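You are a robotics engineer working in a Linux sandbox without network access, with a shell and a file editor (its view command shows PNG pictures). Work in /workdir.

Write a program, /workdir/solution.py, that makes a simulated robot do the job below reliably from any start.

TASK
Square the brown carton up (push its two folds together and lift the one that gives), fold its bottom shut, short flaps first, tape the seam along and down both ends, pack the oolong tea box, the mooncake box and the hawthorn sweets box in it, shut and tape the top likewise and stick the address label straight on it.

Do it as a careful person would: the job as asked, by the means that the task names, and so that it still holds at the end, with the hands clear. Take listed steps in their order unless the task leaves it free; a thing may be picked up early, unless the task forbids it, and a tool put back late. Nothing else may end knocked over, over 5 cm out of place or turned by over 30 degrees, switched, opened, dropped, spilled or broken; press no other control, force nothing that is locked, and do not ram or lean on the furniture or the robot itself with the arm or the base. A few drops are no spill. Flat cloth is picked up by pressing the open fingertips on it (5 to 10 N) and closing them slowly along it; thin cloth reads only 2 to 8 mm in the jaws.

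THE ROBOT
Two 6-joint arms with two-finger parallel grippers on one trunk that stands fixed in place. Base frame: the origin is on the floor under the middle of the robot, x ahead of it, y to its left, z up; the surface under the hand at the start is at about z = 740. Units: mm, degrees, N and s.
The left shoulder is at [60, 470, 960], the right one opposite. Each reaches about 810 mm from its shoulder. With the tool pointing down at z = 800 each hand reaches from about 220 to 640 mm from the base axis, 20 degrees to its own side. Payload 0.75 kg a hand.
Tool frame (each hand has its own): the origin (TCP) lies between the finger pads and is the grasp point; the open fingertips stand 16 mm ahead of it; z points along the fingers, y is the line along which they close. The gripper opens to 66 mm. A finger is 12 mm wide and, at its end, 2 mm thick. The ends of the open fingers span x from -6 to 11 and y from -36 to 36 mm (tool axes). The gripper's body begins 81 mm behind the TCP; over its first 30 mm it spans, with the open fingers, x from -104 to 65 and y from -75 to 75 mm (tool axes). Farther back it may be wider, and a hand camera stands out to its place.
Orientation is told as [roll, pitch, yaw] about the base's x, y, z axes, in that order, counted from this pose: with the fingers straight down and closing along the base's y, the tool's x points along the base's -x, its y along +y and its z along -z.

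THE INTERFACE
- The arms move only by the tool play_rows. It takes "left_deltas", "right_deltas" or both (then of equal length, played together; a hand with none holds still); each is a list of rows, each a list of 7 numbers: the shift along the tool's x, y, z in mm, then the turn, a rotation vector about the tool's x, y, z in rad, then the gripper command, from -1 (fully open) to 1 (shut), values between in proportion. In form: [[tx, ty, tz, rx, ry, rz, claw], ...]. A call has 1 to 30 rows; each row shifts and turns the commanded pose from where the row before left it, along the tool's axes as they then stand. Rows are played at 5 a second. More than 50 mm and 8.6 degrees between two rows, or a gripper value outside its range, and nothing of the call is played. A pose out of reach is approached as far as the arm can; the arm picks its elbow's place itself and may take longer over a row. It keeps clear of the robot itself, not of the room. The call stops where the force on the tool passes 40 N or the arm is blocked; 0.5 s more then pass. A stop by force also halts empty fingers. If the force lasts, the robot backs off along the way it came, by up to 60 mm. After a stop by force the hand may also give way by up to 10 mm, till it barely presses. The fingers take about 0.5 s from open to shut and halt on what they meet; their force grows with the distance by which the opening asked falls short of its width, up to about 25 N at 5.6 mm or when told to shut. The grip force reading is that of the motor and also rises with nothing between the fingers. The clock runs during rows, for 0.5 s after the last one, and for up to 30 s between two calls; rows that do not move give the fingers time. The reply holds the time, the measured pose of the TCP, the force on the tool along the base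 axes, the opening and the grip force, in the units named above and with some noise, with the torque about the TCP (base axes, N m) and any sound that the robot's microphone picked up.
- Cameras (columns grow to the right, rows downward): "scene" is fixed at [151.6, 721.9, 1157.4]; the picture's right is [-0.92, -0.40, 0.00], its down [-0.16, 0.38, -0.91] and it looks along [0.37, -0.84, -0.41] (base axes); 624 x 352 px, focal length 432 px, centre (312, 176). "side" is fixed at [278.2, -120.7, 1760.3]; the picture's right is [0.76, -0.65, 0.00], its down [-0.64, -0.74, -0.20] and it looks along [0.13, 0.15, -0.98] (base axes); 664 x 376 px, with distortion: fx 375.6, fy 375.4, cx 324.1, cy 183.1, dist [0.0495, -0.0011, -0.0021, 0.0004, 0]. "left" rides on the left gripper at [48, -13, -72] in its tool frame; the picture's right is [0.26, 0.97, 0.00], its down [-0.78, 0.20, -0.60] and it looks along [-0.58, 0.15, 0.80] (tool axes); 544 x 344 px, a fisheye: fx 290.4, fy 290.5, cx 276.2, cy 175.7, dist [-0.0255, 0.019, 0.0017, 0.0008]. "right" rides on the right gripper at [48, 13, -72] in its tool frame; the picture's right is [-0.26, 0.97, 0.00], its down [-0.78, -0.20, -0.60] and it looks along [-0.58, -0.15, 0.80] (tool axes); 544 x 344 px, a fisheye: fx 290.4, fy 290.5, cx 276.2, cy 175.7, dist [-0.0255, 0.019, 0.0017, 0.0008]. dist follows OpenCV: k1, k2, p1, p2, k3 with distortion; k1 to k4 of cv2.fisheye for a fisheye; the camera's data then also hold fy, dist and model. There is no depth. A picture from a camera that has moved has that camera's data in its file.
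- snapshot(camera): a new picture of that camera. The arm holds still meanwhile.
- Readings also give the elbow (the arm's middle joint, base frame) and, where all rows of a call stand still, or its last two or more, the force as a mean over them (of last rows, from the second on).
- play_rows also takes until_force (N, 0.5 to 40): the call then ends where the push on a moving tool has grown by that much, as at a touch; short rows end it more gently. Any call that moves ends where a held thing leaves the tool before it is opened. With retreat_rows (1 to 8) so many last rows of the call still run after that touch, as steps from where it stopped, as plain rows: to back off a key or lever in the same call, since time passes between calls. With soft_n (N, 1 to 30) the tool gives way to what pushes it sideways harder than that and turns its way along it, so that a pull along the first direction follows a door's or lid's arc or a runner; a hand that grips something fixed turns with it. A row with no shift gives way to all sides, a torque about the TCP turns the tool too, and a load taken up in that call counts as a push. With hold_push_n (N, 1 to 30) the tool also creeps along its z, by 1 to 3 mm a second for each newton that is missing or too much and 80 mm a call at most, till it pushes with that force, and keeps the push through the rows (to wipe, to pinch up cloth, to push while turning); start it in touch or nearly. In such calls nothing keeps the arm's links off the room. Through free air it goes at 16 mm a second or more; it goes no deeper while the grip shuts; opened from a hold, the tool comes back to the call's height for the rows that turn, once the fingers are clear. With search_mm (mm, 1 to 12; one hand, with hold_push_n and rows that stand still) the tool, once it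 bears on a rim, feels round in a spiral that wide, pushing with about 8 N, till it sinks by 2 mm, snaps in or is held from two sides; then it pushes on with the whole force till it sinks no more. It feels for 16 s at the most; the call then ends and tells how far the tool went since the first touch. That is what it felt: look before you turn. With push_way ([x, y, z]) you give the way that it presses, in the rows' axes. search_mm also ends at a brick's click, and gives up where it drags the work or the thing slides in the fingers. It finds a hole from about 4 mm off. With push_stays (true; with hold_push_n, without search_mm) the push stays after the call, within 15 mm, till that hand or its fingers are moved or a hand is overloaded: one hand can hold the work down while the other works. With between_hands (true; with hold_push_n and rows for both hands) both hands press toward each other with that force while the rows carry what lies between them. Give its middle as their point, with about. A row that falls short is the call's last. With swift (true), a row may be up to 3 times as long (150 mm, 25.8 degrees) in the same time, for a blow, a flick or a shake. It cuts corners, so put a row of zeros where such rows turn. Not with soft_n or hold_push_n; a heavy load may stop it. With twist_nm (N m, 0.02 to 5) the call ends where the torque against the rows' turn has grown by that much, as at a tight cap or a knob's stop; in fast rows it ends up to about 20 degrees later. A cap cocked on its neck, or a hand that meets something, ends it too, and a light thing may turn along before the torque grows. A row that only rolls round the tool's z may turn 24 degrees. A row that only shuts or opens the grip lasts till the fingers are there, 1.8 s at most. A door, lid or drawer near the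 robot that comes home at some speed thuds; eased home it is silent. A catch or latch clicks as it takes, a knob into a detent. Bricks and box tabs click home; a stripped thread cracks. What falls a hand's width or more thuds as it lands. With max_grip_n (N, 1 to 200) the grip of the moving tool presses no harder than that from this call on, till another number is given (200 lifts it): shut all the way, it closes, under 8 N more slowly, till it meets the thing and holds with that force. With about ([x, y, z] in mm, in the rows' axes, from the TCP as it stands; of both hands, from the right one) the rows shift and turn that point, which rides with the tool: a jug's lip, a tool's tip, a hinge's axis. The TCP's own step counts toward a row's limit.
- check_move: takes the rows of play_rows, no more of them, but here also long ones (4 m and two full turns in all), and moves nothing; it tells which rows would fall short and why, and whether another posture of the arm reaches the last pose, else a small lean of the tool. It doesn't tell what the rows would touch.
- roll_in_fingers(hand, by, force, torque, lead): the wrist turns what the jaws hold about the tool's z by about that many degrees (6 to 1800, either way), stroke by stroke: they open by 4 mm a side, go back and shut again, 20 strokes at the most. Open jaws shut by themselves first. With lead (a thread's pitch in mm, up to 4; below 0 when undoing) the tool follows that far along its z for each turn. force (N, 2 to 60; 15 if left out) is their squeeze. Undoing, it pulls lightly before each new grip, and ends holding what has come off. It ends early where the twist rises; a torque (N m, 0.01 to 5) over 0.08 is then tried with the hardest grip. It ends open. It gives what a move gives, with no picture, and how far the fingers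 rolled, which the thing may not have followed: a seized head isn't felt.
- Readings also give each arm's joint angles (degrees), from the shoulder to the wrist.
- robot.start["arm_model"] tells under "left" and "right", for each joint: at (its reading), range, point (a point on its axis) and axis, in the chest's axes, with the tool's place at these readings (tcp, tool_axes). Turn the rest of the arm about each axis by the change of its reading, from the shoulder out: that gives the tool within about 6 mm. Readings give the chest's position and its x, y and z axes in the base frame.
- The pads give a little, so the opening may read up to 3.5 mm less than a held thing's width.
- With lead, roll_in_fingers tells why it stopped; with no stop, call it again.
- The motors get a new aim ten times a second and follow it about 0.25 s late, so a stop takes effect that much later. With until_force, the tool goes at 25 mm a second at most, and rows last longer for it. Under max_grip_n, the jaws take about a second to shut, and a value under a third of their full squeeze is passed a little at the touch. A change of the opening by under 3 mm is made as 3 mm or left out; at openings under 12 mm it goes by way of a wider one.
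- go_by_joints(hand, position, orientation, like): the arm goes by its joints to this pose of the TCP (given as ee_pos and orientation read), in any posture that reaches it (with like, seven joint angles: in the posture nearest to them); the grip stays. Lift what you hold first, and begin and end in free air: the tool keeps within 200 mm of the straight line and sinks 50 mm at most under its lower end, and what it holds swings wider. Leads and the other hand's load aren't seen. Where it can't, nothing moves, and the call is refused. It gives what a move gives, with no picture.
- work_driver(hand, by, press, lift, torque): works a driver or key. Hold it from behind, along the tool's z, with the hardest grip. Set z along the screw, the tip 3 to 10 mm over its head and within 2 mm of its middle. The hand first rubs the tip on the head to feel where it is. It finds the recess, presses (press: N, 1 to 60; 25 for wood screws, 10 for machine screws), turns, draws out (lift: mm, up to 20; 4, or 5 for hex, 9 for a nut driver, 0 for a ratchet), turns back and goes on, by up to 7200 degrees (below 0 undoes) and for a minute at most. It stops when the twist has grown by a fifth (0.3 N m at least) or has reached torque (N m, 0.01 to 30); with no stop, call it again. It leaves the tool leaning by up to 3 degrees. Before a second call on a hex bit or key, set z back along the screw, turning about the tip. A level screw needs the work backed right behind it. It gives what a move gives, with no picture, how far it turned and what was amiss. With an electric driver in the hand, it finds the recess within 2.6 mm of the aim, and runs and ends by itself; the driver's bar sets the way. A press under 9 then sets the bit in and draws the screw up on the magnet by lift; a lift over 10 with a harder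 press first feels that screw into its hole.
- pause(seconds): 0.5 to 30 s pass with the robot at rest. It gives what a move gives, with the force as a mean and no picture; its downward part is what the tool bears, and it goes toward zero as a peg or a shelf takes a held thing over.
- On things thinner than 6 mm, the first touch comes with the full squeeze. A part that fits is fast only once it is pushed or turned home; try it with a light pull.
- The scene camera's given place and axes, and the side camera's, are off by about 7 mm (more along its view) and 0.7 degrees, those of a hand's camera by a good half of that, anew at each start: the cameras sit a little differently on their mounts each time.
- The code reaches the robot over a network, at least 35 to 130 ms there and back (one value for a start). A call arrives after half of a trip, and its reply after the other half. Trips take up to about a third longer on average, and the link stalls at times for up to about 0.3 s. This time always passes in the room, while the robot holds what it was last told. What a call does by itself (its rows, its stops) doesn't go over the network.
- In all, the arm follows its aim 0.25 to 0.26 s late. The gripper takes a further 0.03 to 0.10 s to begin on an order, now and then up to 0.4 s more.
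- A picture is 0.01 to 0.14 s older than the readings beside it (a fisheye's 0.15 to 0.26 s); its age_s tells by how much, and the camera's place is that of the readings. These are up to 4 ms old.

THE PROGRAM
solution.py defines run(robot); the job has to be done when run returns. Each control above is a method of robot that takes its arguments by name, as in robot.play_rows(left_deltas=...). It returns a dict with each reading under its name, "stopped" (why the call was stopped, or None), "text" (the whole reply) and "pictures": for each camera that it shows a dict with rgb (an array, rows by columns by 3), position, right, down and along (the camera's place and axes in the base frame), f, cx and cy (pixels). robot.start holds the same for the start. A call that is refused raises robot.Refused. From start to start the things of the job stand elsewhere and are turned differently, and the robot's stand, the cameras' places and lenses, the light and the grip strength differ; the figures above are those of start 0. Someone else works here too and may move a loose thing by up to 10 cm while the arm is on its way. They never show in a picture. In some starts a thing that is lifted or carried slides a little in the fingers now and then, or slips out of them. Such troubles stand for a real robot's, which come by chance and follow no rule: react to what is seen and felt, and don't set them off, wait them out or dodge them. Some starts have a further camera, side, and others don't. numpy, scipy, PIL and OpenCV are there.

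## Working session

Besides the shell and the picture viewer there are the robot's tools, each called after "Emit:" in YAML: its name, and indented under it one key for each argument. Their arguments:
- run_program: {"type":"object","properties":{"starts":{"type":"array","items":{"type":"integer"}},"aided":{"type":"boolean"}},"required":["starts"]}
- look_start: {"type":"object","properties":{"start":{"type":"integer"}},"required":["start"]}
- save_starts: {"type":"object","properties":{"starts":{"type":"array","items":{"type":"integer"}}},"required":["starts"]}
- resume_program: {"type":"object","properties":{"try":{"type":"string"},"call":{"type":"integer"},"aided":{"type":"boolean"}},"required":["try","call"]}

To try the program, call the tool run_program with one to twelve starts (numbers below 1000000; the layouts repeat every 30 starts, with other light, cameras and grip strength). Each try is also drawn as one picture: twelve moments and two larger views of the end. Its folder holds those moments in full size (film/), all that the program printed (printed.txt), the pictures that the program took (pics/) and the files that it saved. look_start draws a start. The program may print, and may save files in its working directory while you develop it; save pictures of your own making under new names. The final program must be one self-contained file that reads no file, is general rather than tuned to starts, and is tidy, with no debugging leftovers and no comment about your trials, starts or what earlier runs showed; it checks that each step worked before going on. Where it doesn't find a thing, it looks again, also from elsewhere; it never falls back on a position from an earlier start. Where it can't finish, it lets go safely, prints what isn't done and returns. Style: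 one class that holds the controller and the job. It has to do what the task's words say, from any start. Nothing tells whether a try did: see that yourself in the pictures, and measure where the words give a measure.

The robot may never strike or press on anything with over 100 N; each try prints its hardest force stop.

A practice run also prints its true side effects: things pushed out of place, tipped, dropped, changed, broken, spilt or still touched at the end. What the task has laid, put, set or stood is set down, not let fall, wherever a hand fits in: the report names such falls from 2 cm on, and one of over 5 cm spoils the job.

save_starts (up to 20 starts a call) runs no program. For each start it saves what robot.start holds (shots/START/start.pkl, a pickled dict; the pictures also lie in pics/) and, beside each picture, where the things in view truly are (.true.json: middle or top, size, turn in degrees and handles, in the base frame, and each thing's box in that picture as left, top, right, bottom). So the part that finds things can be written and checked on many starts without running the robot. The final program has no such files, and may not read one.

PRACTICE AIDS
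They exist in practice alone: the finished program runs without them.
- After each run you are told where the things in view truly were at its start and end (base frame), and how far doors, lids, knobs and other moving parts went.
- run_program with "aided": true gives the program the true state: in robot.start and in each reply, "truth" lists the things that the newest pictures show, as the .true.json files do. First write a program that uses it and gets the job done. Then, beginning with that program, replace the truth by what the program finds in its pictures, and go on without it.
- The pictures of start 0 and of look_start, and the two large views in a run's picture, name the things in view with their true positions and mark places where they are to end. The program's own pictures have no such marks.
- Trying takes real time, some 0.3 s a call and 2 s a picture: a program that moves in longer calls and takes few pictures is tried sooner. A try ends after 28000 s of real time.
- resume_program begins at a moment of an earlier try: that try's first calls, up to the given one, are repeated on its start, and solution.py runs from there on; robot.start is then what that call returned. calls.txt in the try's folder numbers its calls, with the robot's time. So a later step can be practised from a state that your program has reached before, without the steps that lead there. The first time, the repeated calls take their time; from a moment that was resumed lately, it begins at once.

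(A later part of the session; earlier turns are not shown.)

```bash
cd /workdir; ls dev dev/src; wc -l dev/src/*.py; cat dev/src/00_base.py
```

```text
dev:
__pycache__
build.py
camerr.py
design.py
dry.py
dry2.py
errfit.py
geo.py
job.py
lay.py
lay2.py
lib.py
mont.py
pnp.py
src
st
st2
t.py
viz.py
wrap.py

dev/src:
00_base.py
10_vision.py
20_things.py
30_core.py
40_table.py
  187 dev/src/00_base.py
  205 dev/src/10_vision.py
   72 dev/src/20_things.py
  275 dev/src/30_core.py
  247 dev/src/40_table.py
  986 total
"""Makes up a brown carton, packs three boxes in it, tapes it shut and labels it.

Lengths are in mm, angles in degrees, forces in N. Places are in the base frame. The pose of a
thing on the table is (x, y, heading). The pose of a hand is the TCP and a matrix whose columns
are the tool's axes.
"""
import itertools

import cv2
import numpy as np
from scipy.ndimage import distance_transform_edt, gaussian_filter1d, map_coordinates
from scipy.optimize import least_squares
from scipy.spatial.transform import Rotation


# ---------------------------------------------------------------------------------- geometry

def vec(*values):
    return np.array(values, float)


AHEAD, LEFTWARD, UP = np.eye(3)
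TABLE = 740.0


def norm(v):
    return np.linalg.norm(v, axis=-1)


def unit(v):
    return v / norm(v)


def cos(angle):
    return np.cos(np.radians(angle))


def sin(angle):
    return np.sin(np.radians(angle))


def wrap(angle, period=360):
    return (angle + period / 2) % period - period / 2


def heading(angle):
    return vec(cos(angle), sin(angle), 0)


def bearing(v):
    return np.degrees(np.arctan2(v[1], v[0]))


def turn(axis, angle=1.0):
    """The rotation by angle times the length of axis."""
    return cv2.Rodrigues(np.radians(angle) * np.asarray(axis, float))[0]


def turn_of(matrix):
    """The rotation vector of a matrix."""
    return np.degrees(Rotation.from_matrix(matrix).as_rotvec())


def frame(along, closing):
    """Tool axes with the fingers pointing one way and closing as nearly as can be another."""
    z = unit(along)
    y = unit(closing - z * (z @ closing))
    return np.column_stack([np.cross(y, z), y, z])


def placed(points, pose):
    """Points of a thing, given in its own axes from the table top, in the base frame."""
    return points @ turn(UP, pose[2]).T + (pose[0], pose[1], TABLE)


def aim(place=None, axes=None, claw=None, push=None):
    """A waypoint of a hand. What is left out stays as it was; push is the force to exert."""
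    given = {'place': place, 'axes': axes, 'claw': claw, 'push': push}
    return {key: value for key, value in given.items() if value is not None}


def tip_aim(place, axes, claw=None, push=None, corner=0):
    """A waypoint given by the fingertips: by their middle, or by a corner along the tool's x."""
    return aim(place - axes @ vec(6 * corner, 0, 16), axes, claw, push)


def opening(width):
    return 1 - width / 33


# -------------------------------------------------------------------------------------- arms
# The six joints of either arm are counted in the left arm's sense.

HANDS = LEFT, RIGHT = 'left', 'right'
SIDE = {LEFT: 1, RIGHT: -1}
SHOULDER = {LEFT: vec(60, 470, 960), RIGHT: vec(60, -470, 960)}
JOINT_SENSE = {LEFT: np.ones(6), RIGHT: vec(-1, 1, 1, -1, 1, -1)}
UPPER_ARM, FOREARM, HAND_LENGTH, ELBOW_SET = 305.94, 300.0, 200.0, 11.31
JOINT_LOW, JOINT_HIGH = vec(-175, -104, 2, -175, -105, -175), vec(175, 70, 178, 175, 126, 175)
JOINT_STIFFNESS = vec(2.3, 4.6, 4.5, 1.5, 2.5, 1.0)  # N m per degree
JOINT_FRICTION = vec(.18, .85, .42, .2, .25, .28)  # degrees by which a joint trails its command
TOOL_DOWN = np.diag([-1.0, 1.0, -1.0])
OPEN, SHUT = -1.0, 1.0
NO_PUSH = np.zeros(3)


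def links(hand, q):
    """The elbow, the wrist, and the frames of the waist, the forearm, the wrist and the tool."""
    waist = turn(UP, -q[0])
    elbow = SHOULDER[hand] + UPPER_ARM * waist @ vec(sin(q[1] + ELBOW_SET), 0, cos(q[1] + ELBOW_SET))
    forearm = waist @ turn(LEFTWARD, q[1] + q[2] - 90) @ turn(AHEAD, -q[3])
    flange = forearm @ turn(LEFTWARD, q[4]) @ turn(AHEAD, -q[5])
    return elbow, elbow + FOREARM * forearm[:, 0], waist, forearm, flange[:, ::-1] * (-1, 1, 1)


def forward(hand, q):
    _, wrist, _, _, axes = links(hand, q)
    return wrist + HAND_LENGTH * axes[:, 2], axes


def inverse(hand, place, axes, near=None):
    """Joint angles for a pose: nearest to near, or else with the wrist bent down.

    A pose that is too far away gives the outstretched arm, which is outside the joints' range.
    """
    wrist = place - HAND_LENGTH * axes[:, 2] - SHOULDER[hand]
    span = norm(wrist)
    lift = np.degrees(np.arctan2(wrist[2], norm(wrist[:2])) + np.arccos(np.clip(
        (UPPER_ARM ** 2 + span ** 2 - FOREARM ** 2) / (2 * UPPER_ARM * span), -1, 1)))
    bend = np.degrees(np.arccos(np.clip(
        (span ** 2 - UPPER_ARM ** 2 - FOREARM ** 2) / (2 * UPPER_ARM * FOREARM), -1, 1)))
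    forearm = turn(UP, bearing(wrist)) @ turn(LEFTWARD, bend - lift)
    m = forearm.T @ (axes * (-1, 1, 1))[:, ::-1]
    q = vec(-bearing(wrist), 90 - lift - ELBOW_SET, bend + ELBOW_SET, -bearing((-m[2, 0], m[1, 0])),
            np.degrees(np.arccos(np.clip(m[0, 0], -1, 1))), -bearing((m[0, 2], m[0, 1])))
    if near is None:
        return q
    flipped = q * (1, 1, 1, 1, -1, 1) + (0, 0, 0, 180, 0, 180)
    return near + min(wrap(q - near), wrap(flipped - near), key=lambda step: np.abs(step).sum())


def joint_margin(q):
    """How far a posture is from the joints' limits and from the outstretched arm."""
    return min((q - JOINT_LOW).min(), (JOINT_HIGH - q).min(), q[2] - ELBOW_SET - 12)


def jacobian(hand, q, point):
    """The shift of a point of the tool frame (m per radian) by each joint, one row a joint."""
    elbow, wrist, waist, forearm, axes = links(hand, q)
    pivots = np.array([SHOULDER[hand], SHOULDER[hand], elbow, wrist, wrist, wrist])
    ways = np.array([-UP, waist[:, 1], waist[:, 1], -forearm[:, 0], forearm[:, 1], -axes[:, 2]])
    return np.cross(ways, wrist + axes @ (point + (0, 0, HAND_LENGTH)) - pivots) / 1000


def reaches(hand, waypoint, margin=4):
    """Whether a waypoint lies within the joints' range, away from the straight wrist."""
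    q = inverse(hand, waypoint['place'], waypoint['axes'])
    return joint_margin(q) > margin and q[4] > 8


def leaning(way, tilt, closing):
    """Tool axes with the fingers down and the wrist tilted a level way."""
    return frame(-UP * cos(tilt) - way * sin(tilt), closing)


def sag(hand, q):
    """The degrees by which the arm's own weight bends its joints."""
    elbow, wrist = links(hand, q)[:2]
    outward = heading(-q[0])
    return vec(0, (elbow + 2 * wrist - 3 * SHOULDER[hand]) @ outward / 920, (wrist - elbow) @ outward / 750, 0, 0, 0)


def camera_mount(hand):
    """The place and the axes (right, down, along) of a hand's camera in the tool frame."""
    axes = turn(UP, -15 * SIDE[hand]) @ turn(LEFTWARD, -36.5) @ turn(UP, 90)
    return vec(48, -13 * SIDE[hand], -72), axes


def viewing(hand, eye, target, downward):
    """The waypoint that has the hand's camera at eye, with the target above the fingers."""
    offset, mount = camera_mount(hand)
    along = unit(target - eye)
    right = unit(np.cross(downward, along))
    axes = np.column_stack([right, np.cross(along, right), along]) @ turn(AHEAD, -12) @ mount.T
    return aim(eye - axes @ offset, axes)
```

```bash
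cd /workdir; cat dev/src/10_vision.py dev/src/20_things.py
```

```text
# ------------------------------------------------------------------------------------ vision
# A shape is an array of quadrilaterals, each wound anticlockwise as seen from outside.

TABLE_TOP, CARD, TAPE, YELLOW, RED, GREEN, GREY, DARK, WHITE, UNSEEN = range(10)
# Logarithms of red and blue over green, relative to the table top, of the first seven colours.
TINTS = np.array([(0, 0), (.38, -.2), (.57, -.47), (.42, -.8), (1, 0), (-.3, -.15), (.16, .11)])
CARTON_COLOURS = (CARD, TAPE)
NEARBY = (10, 5, 3)  # pixels by which an edge is looked for, round by round
CELL = 4.0
PLAN = np.stack(np.meshgrid(np.arange(120, 900, CELL), np.arange(-640, 680, CELL), indexing='ij'), -1)
BLOCK_FACES = np.array([(0, 1, 3, 2), (4, 6, 7, 5), (0, 4, 5, 1), (2, 3, 7, 6), (0, 2, 6, 4), (1, 5, 7, 3)])


def corners(*spans):
    return np.array(list(itertools.product(*spans)), float)


def block(xs, ys, zs):
    return corners(xs, ys, zs)[BLOCK_FACES]


def disc(centre, radius, side=1):
    """A level disc that faces up (side 1) or down (side -1)."""
    rim = centre + radius * np.array([heading(side * 15 * i) for i in range(25)])
    return np.array([(centre, *rim[i:i + 3]) for i in range(0, 24, 2)])


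def project(view, points):
    """The pixels at which a view shows points."""
    local = (points - view['eye']) @ view['axes']
    radius = norm(local[..., :2]) + 1e-9
    k = view.get('dist')
    if view.get('model') == 'fisheye':
        slant = np.minimum(np.arctan2(radius, local[..., 2]), 1.5)
        flat = local[..., :2] * (slant * np.polyval([*k[::-1], 1], slant ** 2) / radius)[..., None]
    else:
        flat = local[..., :2] / np.maximum(local[..., 2], radius / 2)[..., None]
        if k is not None:
            x, y, r2 = flat[..., 0], flat[..., 1], norm(flat) ** 2
            gain = np.polyval([k[4], k[1], k[0], 1], r2)
            flat = np.stack([x * gain + 2 * k[2] * x * y + k[3] * (r2 + 2 * x * x),
                             y * gain + 2 * k[3] * x * y + k[2] * (r2 + 2 * y * y)], -1)
    return flat * (view['f'], view.get('fy', view['f'])) + (view['cx'], view['cy'])


def lookup(image, pixels, outside, order=0):
    return map_coordinates(image, np.moveaxis(pixels[..., ::-1], -1, 0), order=order, cval=outside)


def plan_at(height):
    return np.dstack([PLAN, np.full(PLAN.shape[:2], TABLE + height)])


def cells(points):
    """The (column, row) places of points on the plan."""
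    return ((points[..., :2] - PLAN[0, 0]) / CELL)[..., ::-1]


def sort_colours(view, usual):
    """Names the colour of each pixel, with the table top as the reference.

    usual is the table's tint and brightness in the camera's last picture, or None. Returns
    them for this picture.
    """
    logs = np.log(cv2.GaussianBlur(view['rgb'].astype(np.float32), (0, 0), 1) + 4)
    tones = np.dstack([logs[..., 0] - logs[..., 1], logs[..., 2] - logs[..., 1], logs[..., 1]])
    pixels = project(view, plan_at(0)[42:112, 40:280])
    seen = np.column_stack([lookup(tones[..., i], pixels, np.nan).ravel() for i in range(3)])
    seen = seen[np.isfinite(seen[:, 0])]
    if usual is None:
        seen = seen[seen[:, 2] > np.percentile(seen[:, 2], 80) - .6]
        usual = np.median(seen[seen[:, 0] < np.percentile(seen[:, 0], 30)], 0)
    for _ in range(5):
        alike = (norm(seen[:, :2] - usual[:2]) < .08) & (np.abs(seen[:, 2] - usual[2]) < .5)
        if alike.sum() > 150:
            usual = np.median(seen[alike], 0)
    tones -= usual
    colour = norm(tones[:, :, None, :2] - TINTS).argmin(2).astype(np.uint8)
    colour[(colour == GREY) & (tones[..., 2] > .1)] = WHITE
    colour[((colour == GREY) & (tones[..., 2] < -.35)) | (logs.max(2) < usual[2] - 1.3)] = DARK
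    view['colour'] = colour
    view['light'] = ((view['rgb'] + 4.0) / np.exp(usual[2] + vec(usual[0], 0, usual[1]))).astype(np.float32)
    return usual


def share(views, height, colours):
    """For each cell of the plan at a height, the share of the views that show these colours."""
    plane = plan_at(height)
    seen = np.array([lookup(view['colour'], project(view, plane), UNSEEN) for view in views])
    hits = np.isin(seen, colours)
    return (hits.sum(0) / ((hits | ~np.isin(seen, (DARK, UNSEEN))).sum(0) + .3)).astype(np.float32)


def footprint(shape, margin=0):
    """The cells of the plan that lie under a shape or within a margin of it."""
    mask = np.zeros(PLAN.shape[:2], np.uint8)
    for quad in cells(shape):
        cv2.fillPoly(mask, [np.int32(quad * 16)], 1, shift=4)
    return room(mask > 0) <= margin


def room(taken):
    """For each cell of the plan, the distance to the nearest one that is taken."""
    return CELL * distance_transform_edt(~taken)


def stencil(shape, angle, radius):
    """The cells that a shape covers when turned by angle, in a square of so many cells a side."""
    mask = np.zeros((2 * radius + 1,) * 2, np.uint8)
    for quad in shape @ turn(UP, angle).T:
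        cv2.fillPoly(mask, [np.int32((quad[:, 1::-1] / CELL + radius) * 16)], 1, shift=4)
    return mask


def search(parts, angles, allowed=True):
    """The pose at which (shape, plan of shares) parts match best, and its score up to 1."""
    radius = int(max(norm(shape[..., :2]).max() for shape, _ in parts) / CELL) + 6
    best = None, -np.inf
    for angle in angles:
        score = 0
        for shape, shares in parts:
            inside = stencil(shape, angle, radius)
            around = cv2.dilate(inside, np.ones((9, 9), np.uint8)) - inside
            kernel = inside / inside.sum() - .5 * around / around.sum()
            score = score + cv2.filter2D(shares, -1, kernel, borderType=cv2.BORDER_CONSTANT) / len(parts)
        score = np.where(allowed, score, -1)
        cell = np.unravel_index(score.argmax(), score.shape)
        if score[cell] > best[1]:
            best = vec(*PLAN[cell], angle), score[cell]
    return best


def outline(view, shape):
    """Points on the outline of a shape in a view: (first corner, second corner, part of the way
    between them), their pixels, and the outward normals there."""
    normals = np.cross(shape[:, 2] - shape[:, 0], shape[:, 3] - shape[:, 1])
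    faces = np.flatnonzero((normals * (view['eye'] - shape[:, 0])).sum(1) > 0)
    first = 4 * faces[:, None] + (0, 1, 2, 3)
    second = np.roll(first, -1, 1)
    points = shape.reshape(-1, 3)
    steps = np.linspace(0, 1, 6, endpoint=False)[:, None]
    rims = project(view, points[first][:, :, None] * (1 - steps) + points[second][:, :, None] * steps)
    covered = np.zeros([2 * size for size in view['colour'].shape], np.uint8)
    for rim in rims:
        cv2.fillPoly(covered, [np.int32(rim.reshape(-1, 2) * 32)], 1, shift=4)
    first, second = first.ravel(), second.ravel()
    counts = np.round(norm(project(view, points[first]) - project(view, points[second])) / 6).astype(int)
    part = np.concatenate([(np.arange(count) + .5) / max(count, 1) for count in (0, *counts)])[:, None]
    first, second = np.repeat(first, counts), np.repeat(second, counts)
    pixels, further = (project(view, points[first] * (1 - t) + points[second] * t) for t in (part, part + 1e-3))
    normals = (further - pixels)[:, ::-1] * (-1, 1) / (norm(further - pixels)[:, None] + 1e-12)
    free = np.all([lookup(covered, 2 * (pixels + normals * out), 1) == 0 for out in (1, 4)], 0)
    return (first[free], second[free], part[free]), pixels[free], normals[free]


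def match_outline(view, shape, colours, reach):
    """Looks up to reach pixels across the outline of a shape for the edge of these colours.

    Returns the outline points that found one, the edge's pixels, the normals, and the number
    of outline points that nothing hides.
    """
    points, pixels, normals = outline(view, shape)
    steps = np.arange(-reach - 5, reach + 5.1, .5)
    across = pixels[:, None] + normals[:, None] * steps[:, None]
    seen = lookup(view['colour'], across, DARK)
    inside = np.isin(seen, colours)
    if WHITE in colours:
        weights, beyond = np.full(3, .1), ~inside
    else:
        weights = np.exp(np.insert(TINTS[colours[0]], 1, 0))
        weights, beyond = unit(weights - weights.mean()), ~inside & (seen != DARK)
    contrast = lookup(view['light'] @ np.float32(weights), across, 0, order=1)
    fall = -gaussian_filter1d(contrast, 2, axis=1, order=1)
    fall *= np.roll(inside, 5, 1) & np.roll(beyond, -5, 1) & np.roll(beyond, -8, 1) & (np.abs(steps) <= reach)
    best = (fall * np.exp(-(steps / reach) ** 2)).argmax(1)
    rows = np.arange(len(best))
    found = fall[rows, best] > .006
    middle = len(steps) // 2
    shown = found | (seen[:, [middle - 6, middle + 6]] != DARK).all(1)
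    return [part[found] for part in points], across[rows, best][found], normals[found], shown.sum()


def fit(shape_of, guess, spread, views, colours, reaches=(20, 10, 5, 3)):
    """Fits the values of a shape so that its outline follows the edges of its colours.

    Returns the values and the share of the visible outline that agrees with them.
    """
    guess = np.asarray(guess, float)

    def misses(values):
        points = shape_of(values).reshape(-1, 3)
        return np.concatenate([
            ((project(view, points[first] * (1 - part) + points[second] * part) - pixels) * normals).sum(1)
            for view, ((first, second, part), pixels, normals, _) in zip(views, matches)])

    scaled = np.zeros(len(guess))
    for reach in reaches:
        shape = shape_of(guess + scaled * spread)
        matches = [match_outline(view, shape, colours, reach) for view in views]
        scaled = least_squares(lambda s: np.r_[misses(guess + s * spread), s], scaled, loss='cauchy',
                               f_scale=max(1, reach / 4), max_nfev=8, xtol=1e-4, ftol=1e-4).x
    values = guess + scaled * spread
    return values, (np.abs(misses(values)) < 1.5).sum() / (sum(match[3] for match in matches) + 5)


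# ------------------------------------------------------------------------------------ things

# The flat carton, about its middle. The fold that gives is at +x, the bottom flaps are at -y.
FLAT = np.concatenate([block((-170, -30), (-47, 47), (0, 8)), block((-166.5, -33.5), (-117, 117), (4, 8)),
                       block((-30, 170), (-51, 51), (0, 12)), block((-26.5, 166.5), (-121, 121), (9, 12)),
                       block((-166.5, 26.5), (-121, 121), (0, 3))])
FLAT_RIM = np.concatenate([corners(np.linspace(-170, 170, 15), (-121, 121), (0,)),
                           corners((-170, 170), np.linspace(-121, 121, 11), (0,))])
FINGER_LANE = block((-215, 260), (-45, 45), (0, 1))
SQUARING_ROOM = np.concatenate([FLAT_RIM, corners((-205, -190), (-30, 0, 30), (0,)),
                                corners((200, 230, 260, 290), (-70, 0, 70), (0,))])
LONG_HINGE, SHORT_HINGE = 51, 47  # from the middle of the walls
ON_FLAPS, ON_BOTTOM = LONG_HINGE + 70, LONG_HINGE + 3  # heights of that middle over the table
STRAIGHT, FOLDED = (0, 0, 0, 0), (90, 90, 90, 90)
BOXES = {'mooncake box': (RED, (110, 56, 36)), 'hawthorn sweets box': (YELLOW, (85, 45, 32)),
         'oolong tea box': (GREEN, (105, 54, 40))}
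# The tape gun's x runs from the handle toward the roller; lying, its z is up.
GUN_MIDDLE = vec(0, 0, 29)
GUN_HANDLE = block((-153, -27), (-29, -9), (-17, 17))
GUN_HUB = np.concatenate([disc(vec(35.5, 8, 25 * side), 37, side) for side in (1, -1)])
GUN_ROLL = disc(vec(35.5, 8, 24), 55)
GUN_RED = np.concatenate([GUN_HANDLE, GUN_HUB])
GUN_BULK = np.concatenate([GUN_HANDLE, GUN_ROLL, block((80, 154), (-63, -5), (-29, 29))]) + GUN_MIDDLE
GUN_ROLLER = vec(141.5, -50.5, 0)
# The label's x runs from its free end into the feeder.
LABEL = block((-57, 57), (-38, 38), (74.5, 75))
FEEDER = block((-34, 84), (-60, 60), (0, 75))


def box_shape(size):
    return block((-size[0] / 2, size[0] / 2), (-size[1] / 2, size[1] / 2), (0, size[2]))


def carton_shape(upper, lower, corner=90):
    """The opened carton about its middle, with its long walls along x and its flaps at both ends of z.

    upper and lower are the flaps' inward angles at the walls toward -y, +x, +y and -x.
    """
    slant = 70 * heading(corner)
    posts = [-100 * AHEAD - slant, 100 * AHEAD - slant, 100 * AHEAD + slant, -100 * AHEAD + slant]
    parts = []
    for i, post in enumerate(posts):
        side = posts[(i + 1) % 4] - post
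        hinge = SHORT_HINGE if i % 2 else LONG_HINGE
        panels = [block((0, 3), (0, norm(side)), (-hinge, hinge))]
        for end, angle in (1, upper[i]), (-1, lower[i]):
            flap = block((0, 3), (3.5, norm(side) - 3.5), sorted((0, 70 * end)))
            panels.append(flap @ turn(LEFTWARD, angle * end) + UP * hinge * end)
        parts.append(np.concatenate(panels) @ [np.cross(unit(side), UP), unit(side), UP] + post)
    return np.concatenate(parts)


def lying_carton(corner, far=STRAIGHT):
    """The carton on a long wall, about that wall's middle, with open flaps toward -y."""
    return (carton_shape(STRAIGHT, far, corner) + 70 * heading(corner)) @ turn(AHEAD, 90).T + 3 * UP


def standing_carton(upper, level):
    """The carton on end, with its middle at the level ON_FLAPS or ON_BOTTOM."""
    return carton_shape(upper, STRAIGHT if level == ON_FLAPS else FOLDED) + UP * level


def hand_points(width):
    """Points on the surface of a hand in the tool frame, with its fingers so far open."""
    fingers = [corners((-6 - .34 * back, 6 + .34 * back), vec(-1, 1) * (width / 2 + 2 + .32 * back), (16 - back,))
               for back in (0, 16, 36, 56, 76)]
    return np.concatenate([*fingers, corners((-22, 22), (-75, -38, 0, 38, 75), (-81, -112)),
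                           corners((45, 65), (-30, 0, 30), (-82, -103)),
                           corners((-65, -92, -120), (-30, 30), (-110, -150)),
                           corners((-35, 35), (-35, 35), (-150, -195, -235))])
```

```bash
cd /workdir; cat dev/src/30_core.py
```

```text
# ----------------------------------------------------------------------------------- the job

FINGERTIPS = vec(0, 0, 16)
FAST, BRISK, SLOW, CREEP = 200, 120, 70, 40  # mm/s
REST = {hand: viewing(hand, vec(300, 320 * SIDE[hand], 1110), vec(390, 20, 820), UP) for hand in HANDS}
HOVER = 110
BOX_GRIP = 10
PACKING_TILT = 6
SHELF_FRONT, SHELF_HEIGHT = 192, 95
PARKING = vec(380, -330)
SQUARING_POSE = vec(420, 70, -90)
WORK_POSE = vec(375, 15, 50)
# Where the hand cameras look at the flat carton from (y to the hand's own side), and their roll.
SURVEY = {LEFT: [(350, 450, 1090, 120), (470, 480, 1000, 30), (300, 230, 1040, 30),
                 (260, 290, 1060, -50), (540, 240, 1060, -80), (350, 420, 1050, -130)],
          RIGHT: [(300, 470, 1090, 80), (530, 320, 970, 60), (270, 220, 1110, 70),
                  (300, 130, 1050, -90), (510, 90, 1080, -90), (320, 440, 1100, -110)]}


class Packer:
    """The controller of both arms, and the job."""

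    def __init__(self, robot):
        self.robot = robot
        self.reading = robot.start
        self.fixed_cameras = [name for name in robot.start['pictures'] if name not in HANDS]
        self.table_tone = {}
        self.mount_error = {name: np.zeros(6) for name in robot.start['pictures']}
        self.joint_error = {hand: np.zeros(6) for hand in HANDS}
        self.goal = {hand: aim(claw=OPEN) for hand in HANDS}
        self.command, self.slack, self.trim = {}, {}, {}
        self.contact = {hand: FINGERTIPS for hand in HANDS}
        self.adrift = set()
        self.table_top = self.furniture = self.gun_home = None
        self.things = {}
        for hand in HANDS:
            self.stay(hand)

    # ------------------------------------------------------------------------------- moving

    def read_joints(self, hand):
        axes = Rotation.from_euler('xyz', self.reading[hand + '_orientation'], degrees=True).as_matrix()
        near = np.delete(self.reading[hand + '_joint angles'], 2) * JOINT_SENSE[hand]
        return inverse(hand, vec(*self.reading[hand + '_ee_pos']), axes @ TOOL_DOWN, near)

    def joints(self, hand):
        return self.read_joints(hand) + self.joint_error[hand]

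    def pose(self, hand):
        return forward(hand, self.joints(hand))

    def lag(self, hand):
        """How far the hand is from where it was sent."""
        return self.pose(hand)[0] - self.goal[hand]['place']

    def width(self, hand):
        return self.reading[hand + '_width']

    def stay(self, hand):
        """Takes the place where the hand has come to rest as its goal."""
        self.goal[hand] = {**self.goal[hand], **aim(*self.pose(hand), push=NO_PUSH), 'q': self.joints(hand)}
        self.command[hand] = forward(hand, self.read_joints(hand))
        self.slack[hand], self.trim[hand] = np.zeros(6), np.zeros(6)
        self.adrift.add(hand)

    def row_to(self, hand, goal):
        """The row that leads to a goal, allowing for the joints' errors, friction and softness."""
        q = goal['q']
        self.slack[hand] = np.clip(self.slack[hand] + 3 * (q - self.goal[hand]['q']), -JOINT_FRICTION, JOINT_FRICTION)
        load = jacobian(hand, q, self.contact[hand]) @ goal['push'] / JOINT_STIFFNESS - sag(hand, q)
        place, axes = forward(hand, q - self.joint_error[hand] + self.slack[hand] + self.trim[hand] + load)
        old_place, old_axes = self.command[hand]
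        self.goal[hand], self.command[hand] = goal, (place, axes)
        row = [*(place - old_place) @ old_axes, *np.radians(turn_of(old_axes.T @ axes)), goal['claw']]
        return [float(value) for value in row]

    def move(self, paths, speed=BRISK, rest=0, **options):
        """Plays {hand: waypoints} in straight lines, then rest still rows. False if it was stopped."""
        goals = {hand: [self.goal[hand]] for hand in paths}
        for waypoints in zip(*paths.values()):
            legs = {hand: (goals[hand][-1], {**goals[hand][-1], **point}) for hand, point in zip(paths, waypoints)}
            count = int(np.ceil(max(max(norm(b['place'] - a['place']) * 5 / min(speed, 170),
                                        norm(turn_of(b['axes'] @ a['axes'].T)) / min(7, speed / 16),
                                        norm(b['push'] - a['push']) / 3, 1) for a, b in legs.values())))
            for hand, (a, b) in legs.items():
                swing = turn_of(b['axes'] @ a['axes'].T)
                for part in np.arange(1, count + 1) / count:
                    place, push = (a[key] + part * (b[key] - a[key]) for key in ('place', 'push'))
                    axes = turn(swing, part) @ a['axes']
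                    q = inverse(hand, place, axes, goals[hand][-1]['q'])
                    if joint_margin(q) < 0:
                        raise RuntimeError(f'the {hand} hand does not reach {place.round()}')
                    goals[hand].append({**aim(place, axes, b['claw'], push), 'q': q})
        goals = {hand: path[1:] + path[-1:] * rest for hand, path in goals.items()}
        for first in range(0, len(next(iter(goals.values()))), 30):
            rows = {hand + '_deltas': [self.row_to(hand, goal) for goal in path[first:first + 30]]
                    for hand, path in goals.items()}
            self.reading = self.robot.play_rows(**rows, **options)
            if self.reading['stopped']:
                for hand in paths:
                    self.stay(hand)
                return False
        return True

    def go(self, paths, speed=BRISK, rest=0, **options):
        """As move, on a way where nothing ought to stop the hands."""
        if not self.move(paths, speed, rest, **options):
            raise RuntimeError(f"the arm was stopped ({self.reading['stopped']})")

    def shifted(self, hand, shift, **changes):
        return aim(self.goal[hand]['place'] + shift, **changes)

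    def settle(self, *hands, within=1.2):
        """Trims the commands till hands in free air are at their goals."""
        for _ in range(3):
            off = [hand for hand in hands if norm(self.lag(hand)) > within]
            if not off:
                return
            for hand in off:
                error = np.clip(self.goal[hand]['q'] - self.joints(hand), -1.5, 1.5)
                self.trim[hand] = self.trim[hand] + error
                self.slack[hand] = np.where(np.abs(error) > .07, np.sign(error) * JOINT_FRICTION, self.slack[hand])
            self.go({hand: [aim()] for hand in off}, rest=1)

    def bear(self, pushes):
        """Creeps hands on till they rest on something and exert these forces: {hand: force}."""
        for _ in range(6):
            before = {hand: self.pose(hand)[0] for hand in pushes}
            self.go({hand: [self.shifted(hand, unit(push) * (self.lag(hand) @ unit(push)), push=push)]
                     for hand, push in pushes.items()}, CREEP, rest=1)
            if all((self.pose(hand)[0] - before[hand]) @ unit(push) < .7 for hand, push in pushes.items()):
                return

    def by_joints(self, hand, q):
        """Lets the robot take a hand to a posture, which also makes its command known exactly."""
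        read = q - self.joint_error[hand]
        place, axes = forward(hand, read)
        angles = Rotation.from_matrix(axes @ TOOL_DOWN).as_euler('xyz', degrees=True)
        self.reading = self.robot.go_by_joints(hand=hand, position=place.tolist(), orientation=angles.tolist(),
                                               like=np.insert(read * JOINT_SENSE[hand], 2, 0).tolist())
        self.stay(hand)
        if self.reading['stopped']:
            raise RuntimeError(f"the arm was stopped ({self.reading['stopped']})")
        self.goal[hand].update(aim(*forward(hand, q)), q=q)
        self.command[hand] = place, axes
        self.adrift.discard(hand)

    def travel(self, targets, rest=0):
        """Swings hands by their joints from one pose in free air to another: {hand: waypoint}."""
        ends = {}
        for hand, target in targets.items():
            ends[hand] = inverse(hand, target['place'], target['axes'])
            if self.goal[hand]['q'][4] < 0:
                self.by_joints(hand, ends[hand])
            elif hand in self.adrift:
                self.by_joints(hand, self.goal[hand]['q'])
            self.trim[hand] = np.zeros(6)
        for count in itertools.count(1):
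            paths = {hand: [forward(hand, q) for q in np.linspace(self.goal[hand]['q'], end, count + 1)]
                     for hand, end in ends.items()}
            if all(norm(b[0] - a[0]) < 34 and np.trace(a[1].T @ b[1]) > 1 + 2 * cos(7)
                   for path in paths.values() for a, b in zip(path, path[1:])):
                break
        self.go({hand: [{**targets[hand], **aim(*pose)} for pose in path[1:]] for hand, path in paths.items()},
                FAST, rest)

    def retire(self, *hands):
        """Takes hands from free air to their resting places, where they look at the carton."""
        self.travel({hand: {**REST[hand], 'claw': OPEN, 'push': NO_PUSH} for hand in hands}, rest=2)

    def wait(self, seconds):
        self.reading = self.robot.pause(seconds=seconds)

    # ------------------------------------------------------------------------------- seeing

    def look(self, *cameras):
        """New views from these cameras, or from all."""
        views = []
        for name in cameras or (*HANDS, *self.fixed_cameras):
            view = dict(self.robot.snapshot(camera=name)['pictures'][name], camera=name)
            view['told'] = vec(*view['position']), np.column_stack([view['right'], view['down'], view['along']])
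            if name in HANDS:
                view['q'] = self.read_joints(name)
                place, axes = forward(name, view['q'])
                view['told'] = (view['told'][0] - place) @ axes, axes.T @ view['told'][1]
            self.place_camera(view)
            self.table_tone[name] = sort_colours(view, self.table_tone.get(name))
            views.append(view)
        return views

    def place_camera(self, view):
        """Puts a view's camera where the calibration says that it truly is."""
        name = view['camera']
        error = self.mount_error[name]
        view['eye'], view['axes'] = view['told'][0] + error[3:], turn(error[:3]) @ view['told'][1]
        if name in HANDS:
            place, axes = forward(name, view['q'] + self.joint_error[name])
            view['eye'], view['axes'] = place + axes @ view['eye'], axes @ view['axes']

    def find_flat(self, views):
        """The flat carton. The slots between its upper flaps tell its ends apart."""
        pose, score = search([(FLAT, share(views, 8, CARTON_COLOURS))], range(0, 180, 4))
        if score < .5:
            return None
        pose, _ = fit(lambda v: placed(FLAT, v), pose, (20, 20, 8), views, CARTON_COLOURS)
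        darkness = []
        for end in (-1, 1):
            strip = placed(corners(np.arange(10, 51, 2) * end, np.r_[-110:-60:5, 65:115:5], (9,)), pose)
            dips = []
            for view in views:
                pixels = project(view, strip)
                light = lookup(view['light'][..., 0], pixels, np.nan, order=1).reshape(21, 2, -1).mean(2)
                card = np.isin(lookup(view['colour'], pixels, DARK), CARTON_COLOURS).reshape(21, 2, -1).mean((0, 2))
                dips += list((1 - light.min(0) / np.median(light, 0))[card > .75])
            darkness.append(np.nanmean([0, *dips]))
        if darkness[1] > darkness[0]:
            pose[2] += 180
        pose, support = fit(lambda v: placed(FLAT, v), pose, (20, 20, 8), views, CARTON_COLOURS, (5, 3))
        return (FLAT, vec(*pose[:2], wrap(pose[2] + 90) - 90)) if support > .2 else None

    def insist(self, finder, name):
        """What a finder makes of new views. If it finds nothing, the hands look from elsewhere."""
        for x, y in (None, None), (460, 240), (260, 150), (420, 460):
            if x is not None:
                self.travel({hand: viewing(hand, vec(x, y * SIDE[hand], 1150), vec(420, 100 * SIDE[hand], 780), UP)
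                             for hand in HANDS}, rest=2)
            found = finder(self.look())
            if found is not None:
                return found
        raise RuntimeError(f'the {name} is not to be seen')

    def calibrate(self):
        """Finds the errors of the joints and the cameras from views of the flat carton.

        Returns the views.
        """
        self.retire(*HANDS)
        for _ in range(3):
            _, rough = self.insist(self.find_flat, 'carton')
            target = vec(np.clip(rough[0], 370, 480), np.clip(rough[1], 30, 170), TABLE)
            views = []
            for stations in zip(*SURVEY.values()):
                targets = {}
                for hand, (x, y, z, roll) in zip(SURVEY, stations):
                    eye = vec(x, y * SIDE[hand], z)
                    targets[hand] = viewing(hand, eye, target, turn(unit(target - eye), roll * SIDE[hand]) @ AHEAD)
                self.travel(targets, rest=2)
                views += self.look(*HANDS)
            self.retire(*HANDS)
            views += self.look()
            if self.adjust(views, rough):
                return views
        raise RuntimeError('the cameras do not agree with one another')

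    def adjust(self, views, rough):
        """Fits the errors to views of the flat carton. True if they explain them."""
        names = list(self.mount_error)
        before = dict(self.joint_error)
        spreads = [vec(20, 20, 5), vec(1.2, .5, .5, 3, .8, 2), vec(1.2, .5, .5, 3, .8, 2)]
        spreads += [vec(.5, .5, .5, 3, 3, 3) * (1 if name in HANDS else 2) for name in names]

        def shape_of(values):
            errors = values[3:].reshape(-1, 6)
            self.joint_error, self.mount_error = dict(zip(HANDS, errors)), dict(zip(names, errors[2:]))
            for view in views:
                self.place_camera(view)
            return placed(FLAT, values[:3])

        spread = np.concatenate(spreads)
        _, support = fit(shape_of, np.r_[rough, 0 * spread[3:]], spread, views, CARTON_COLOURS, (40, 24, 12, 6, 3, 3))
        for hand in HANDS:
            q = self.goal[hand]['q'] + self.joint_error[hand] - before[hand]
            self.goal[hand] = {**self.goal[hand], **aim(*forward(hand, q)), 'q': q}
        return support > .7
```

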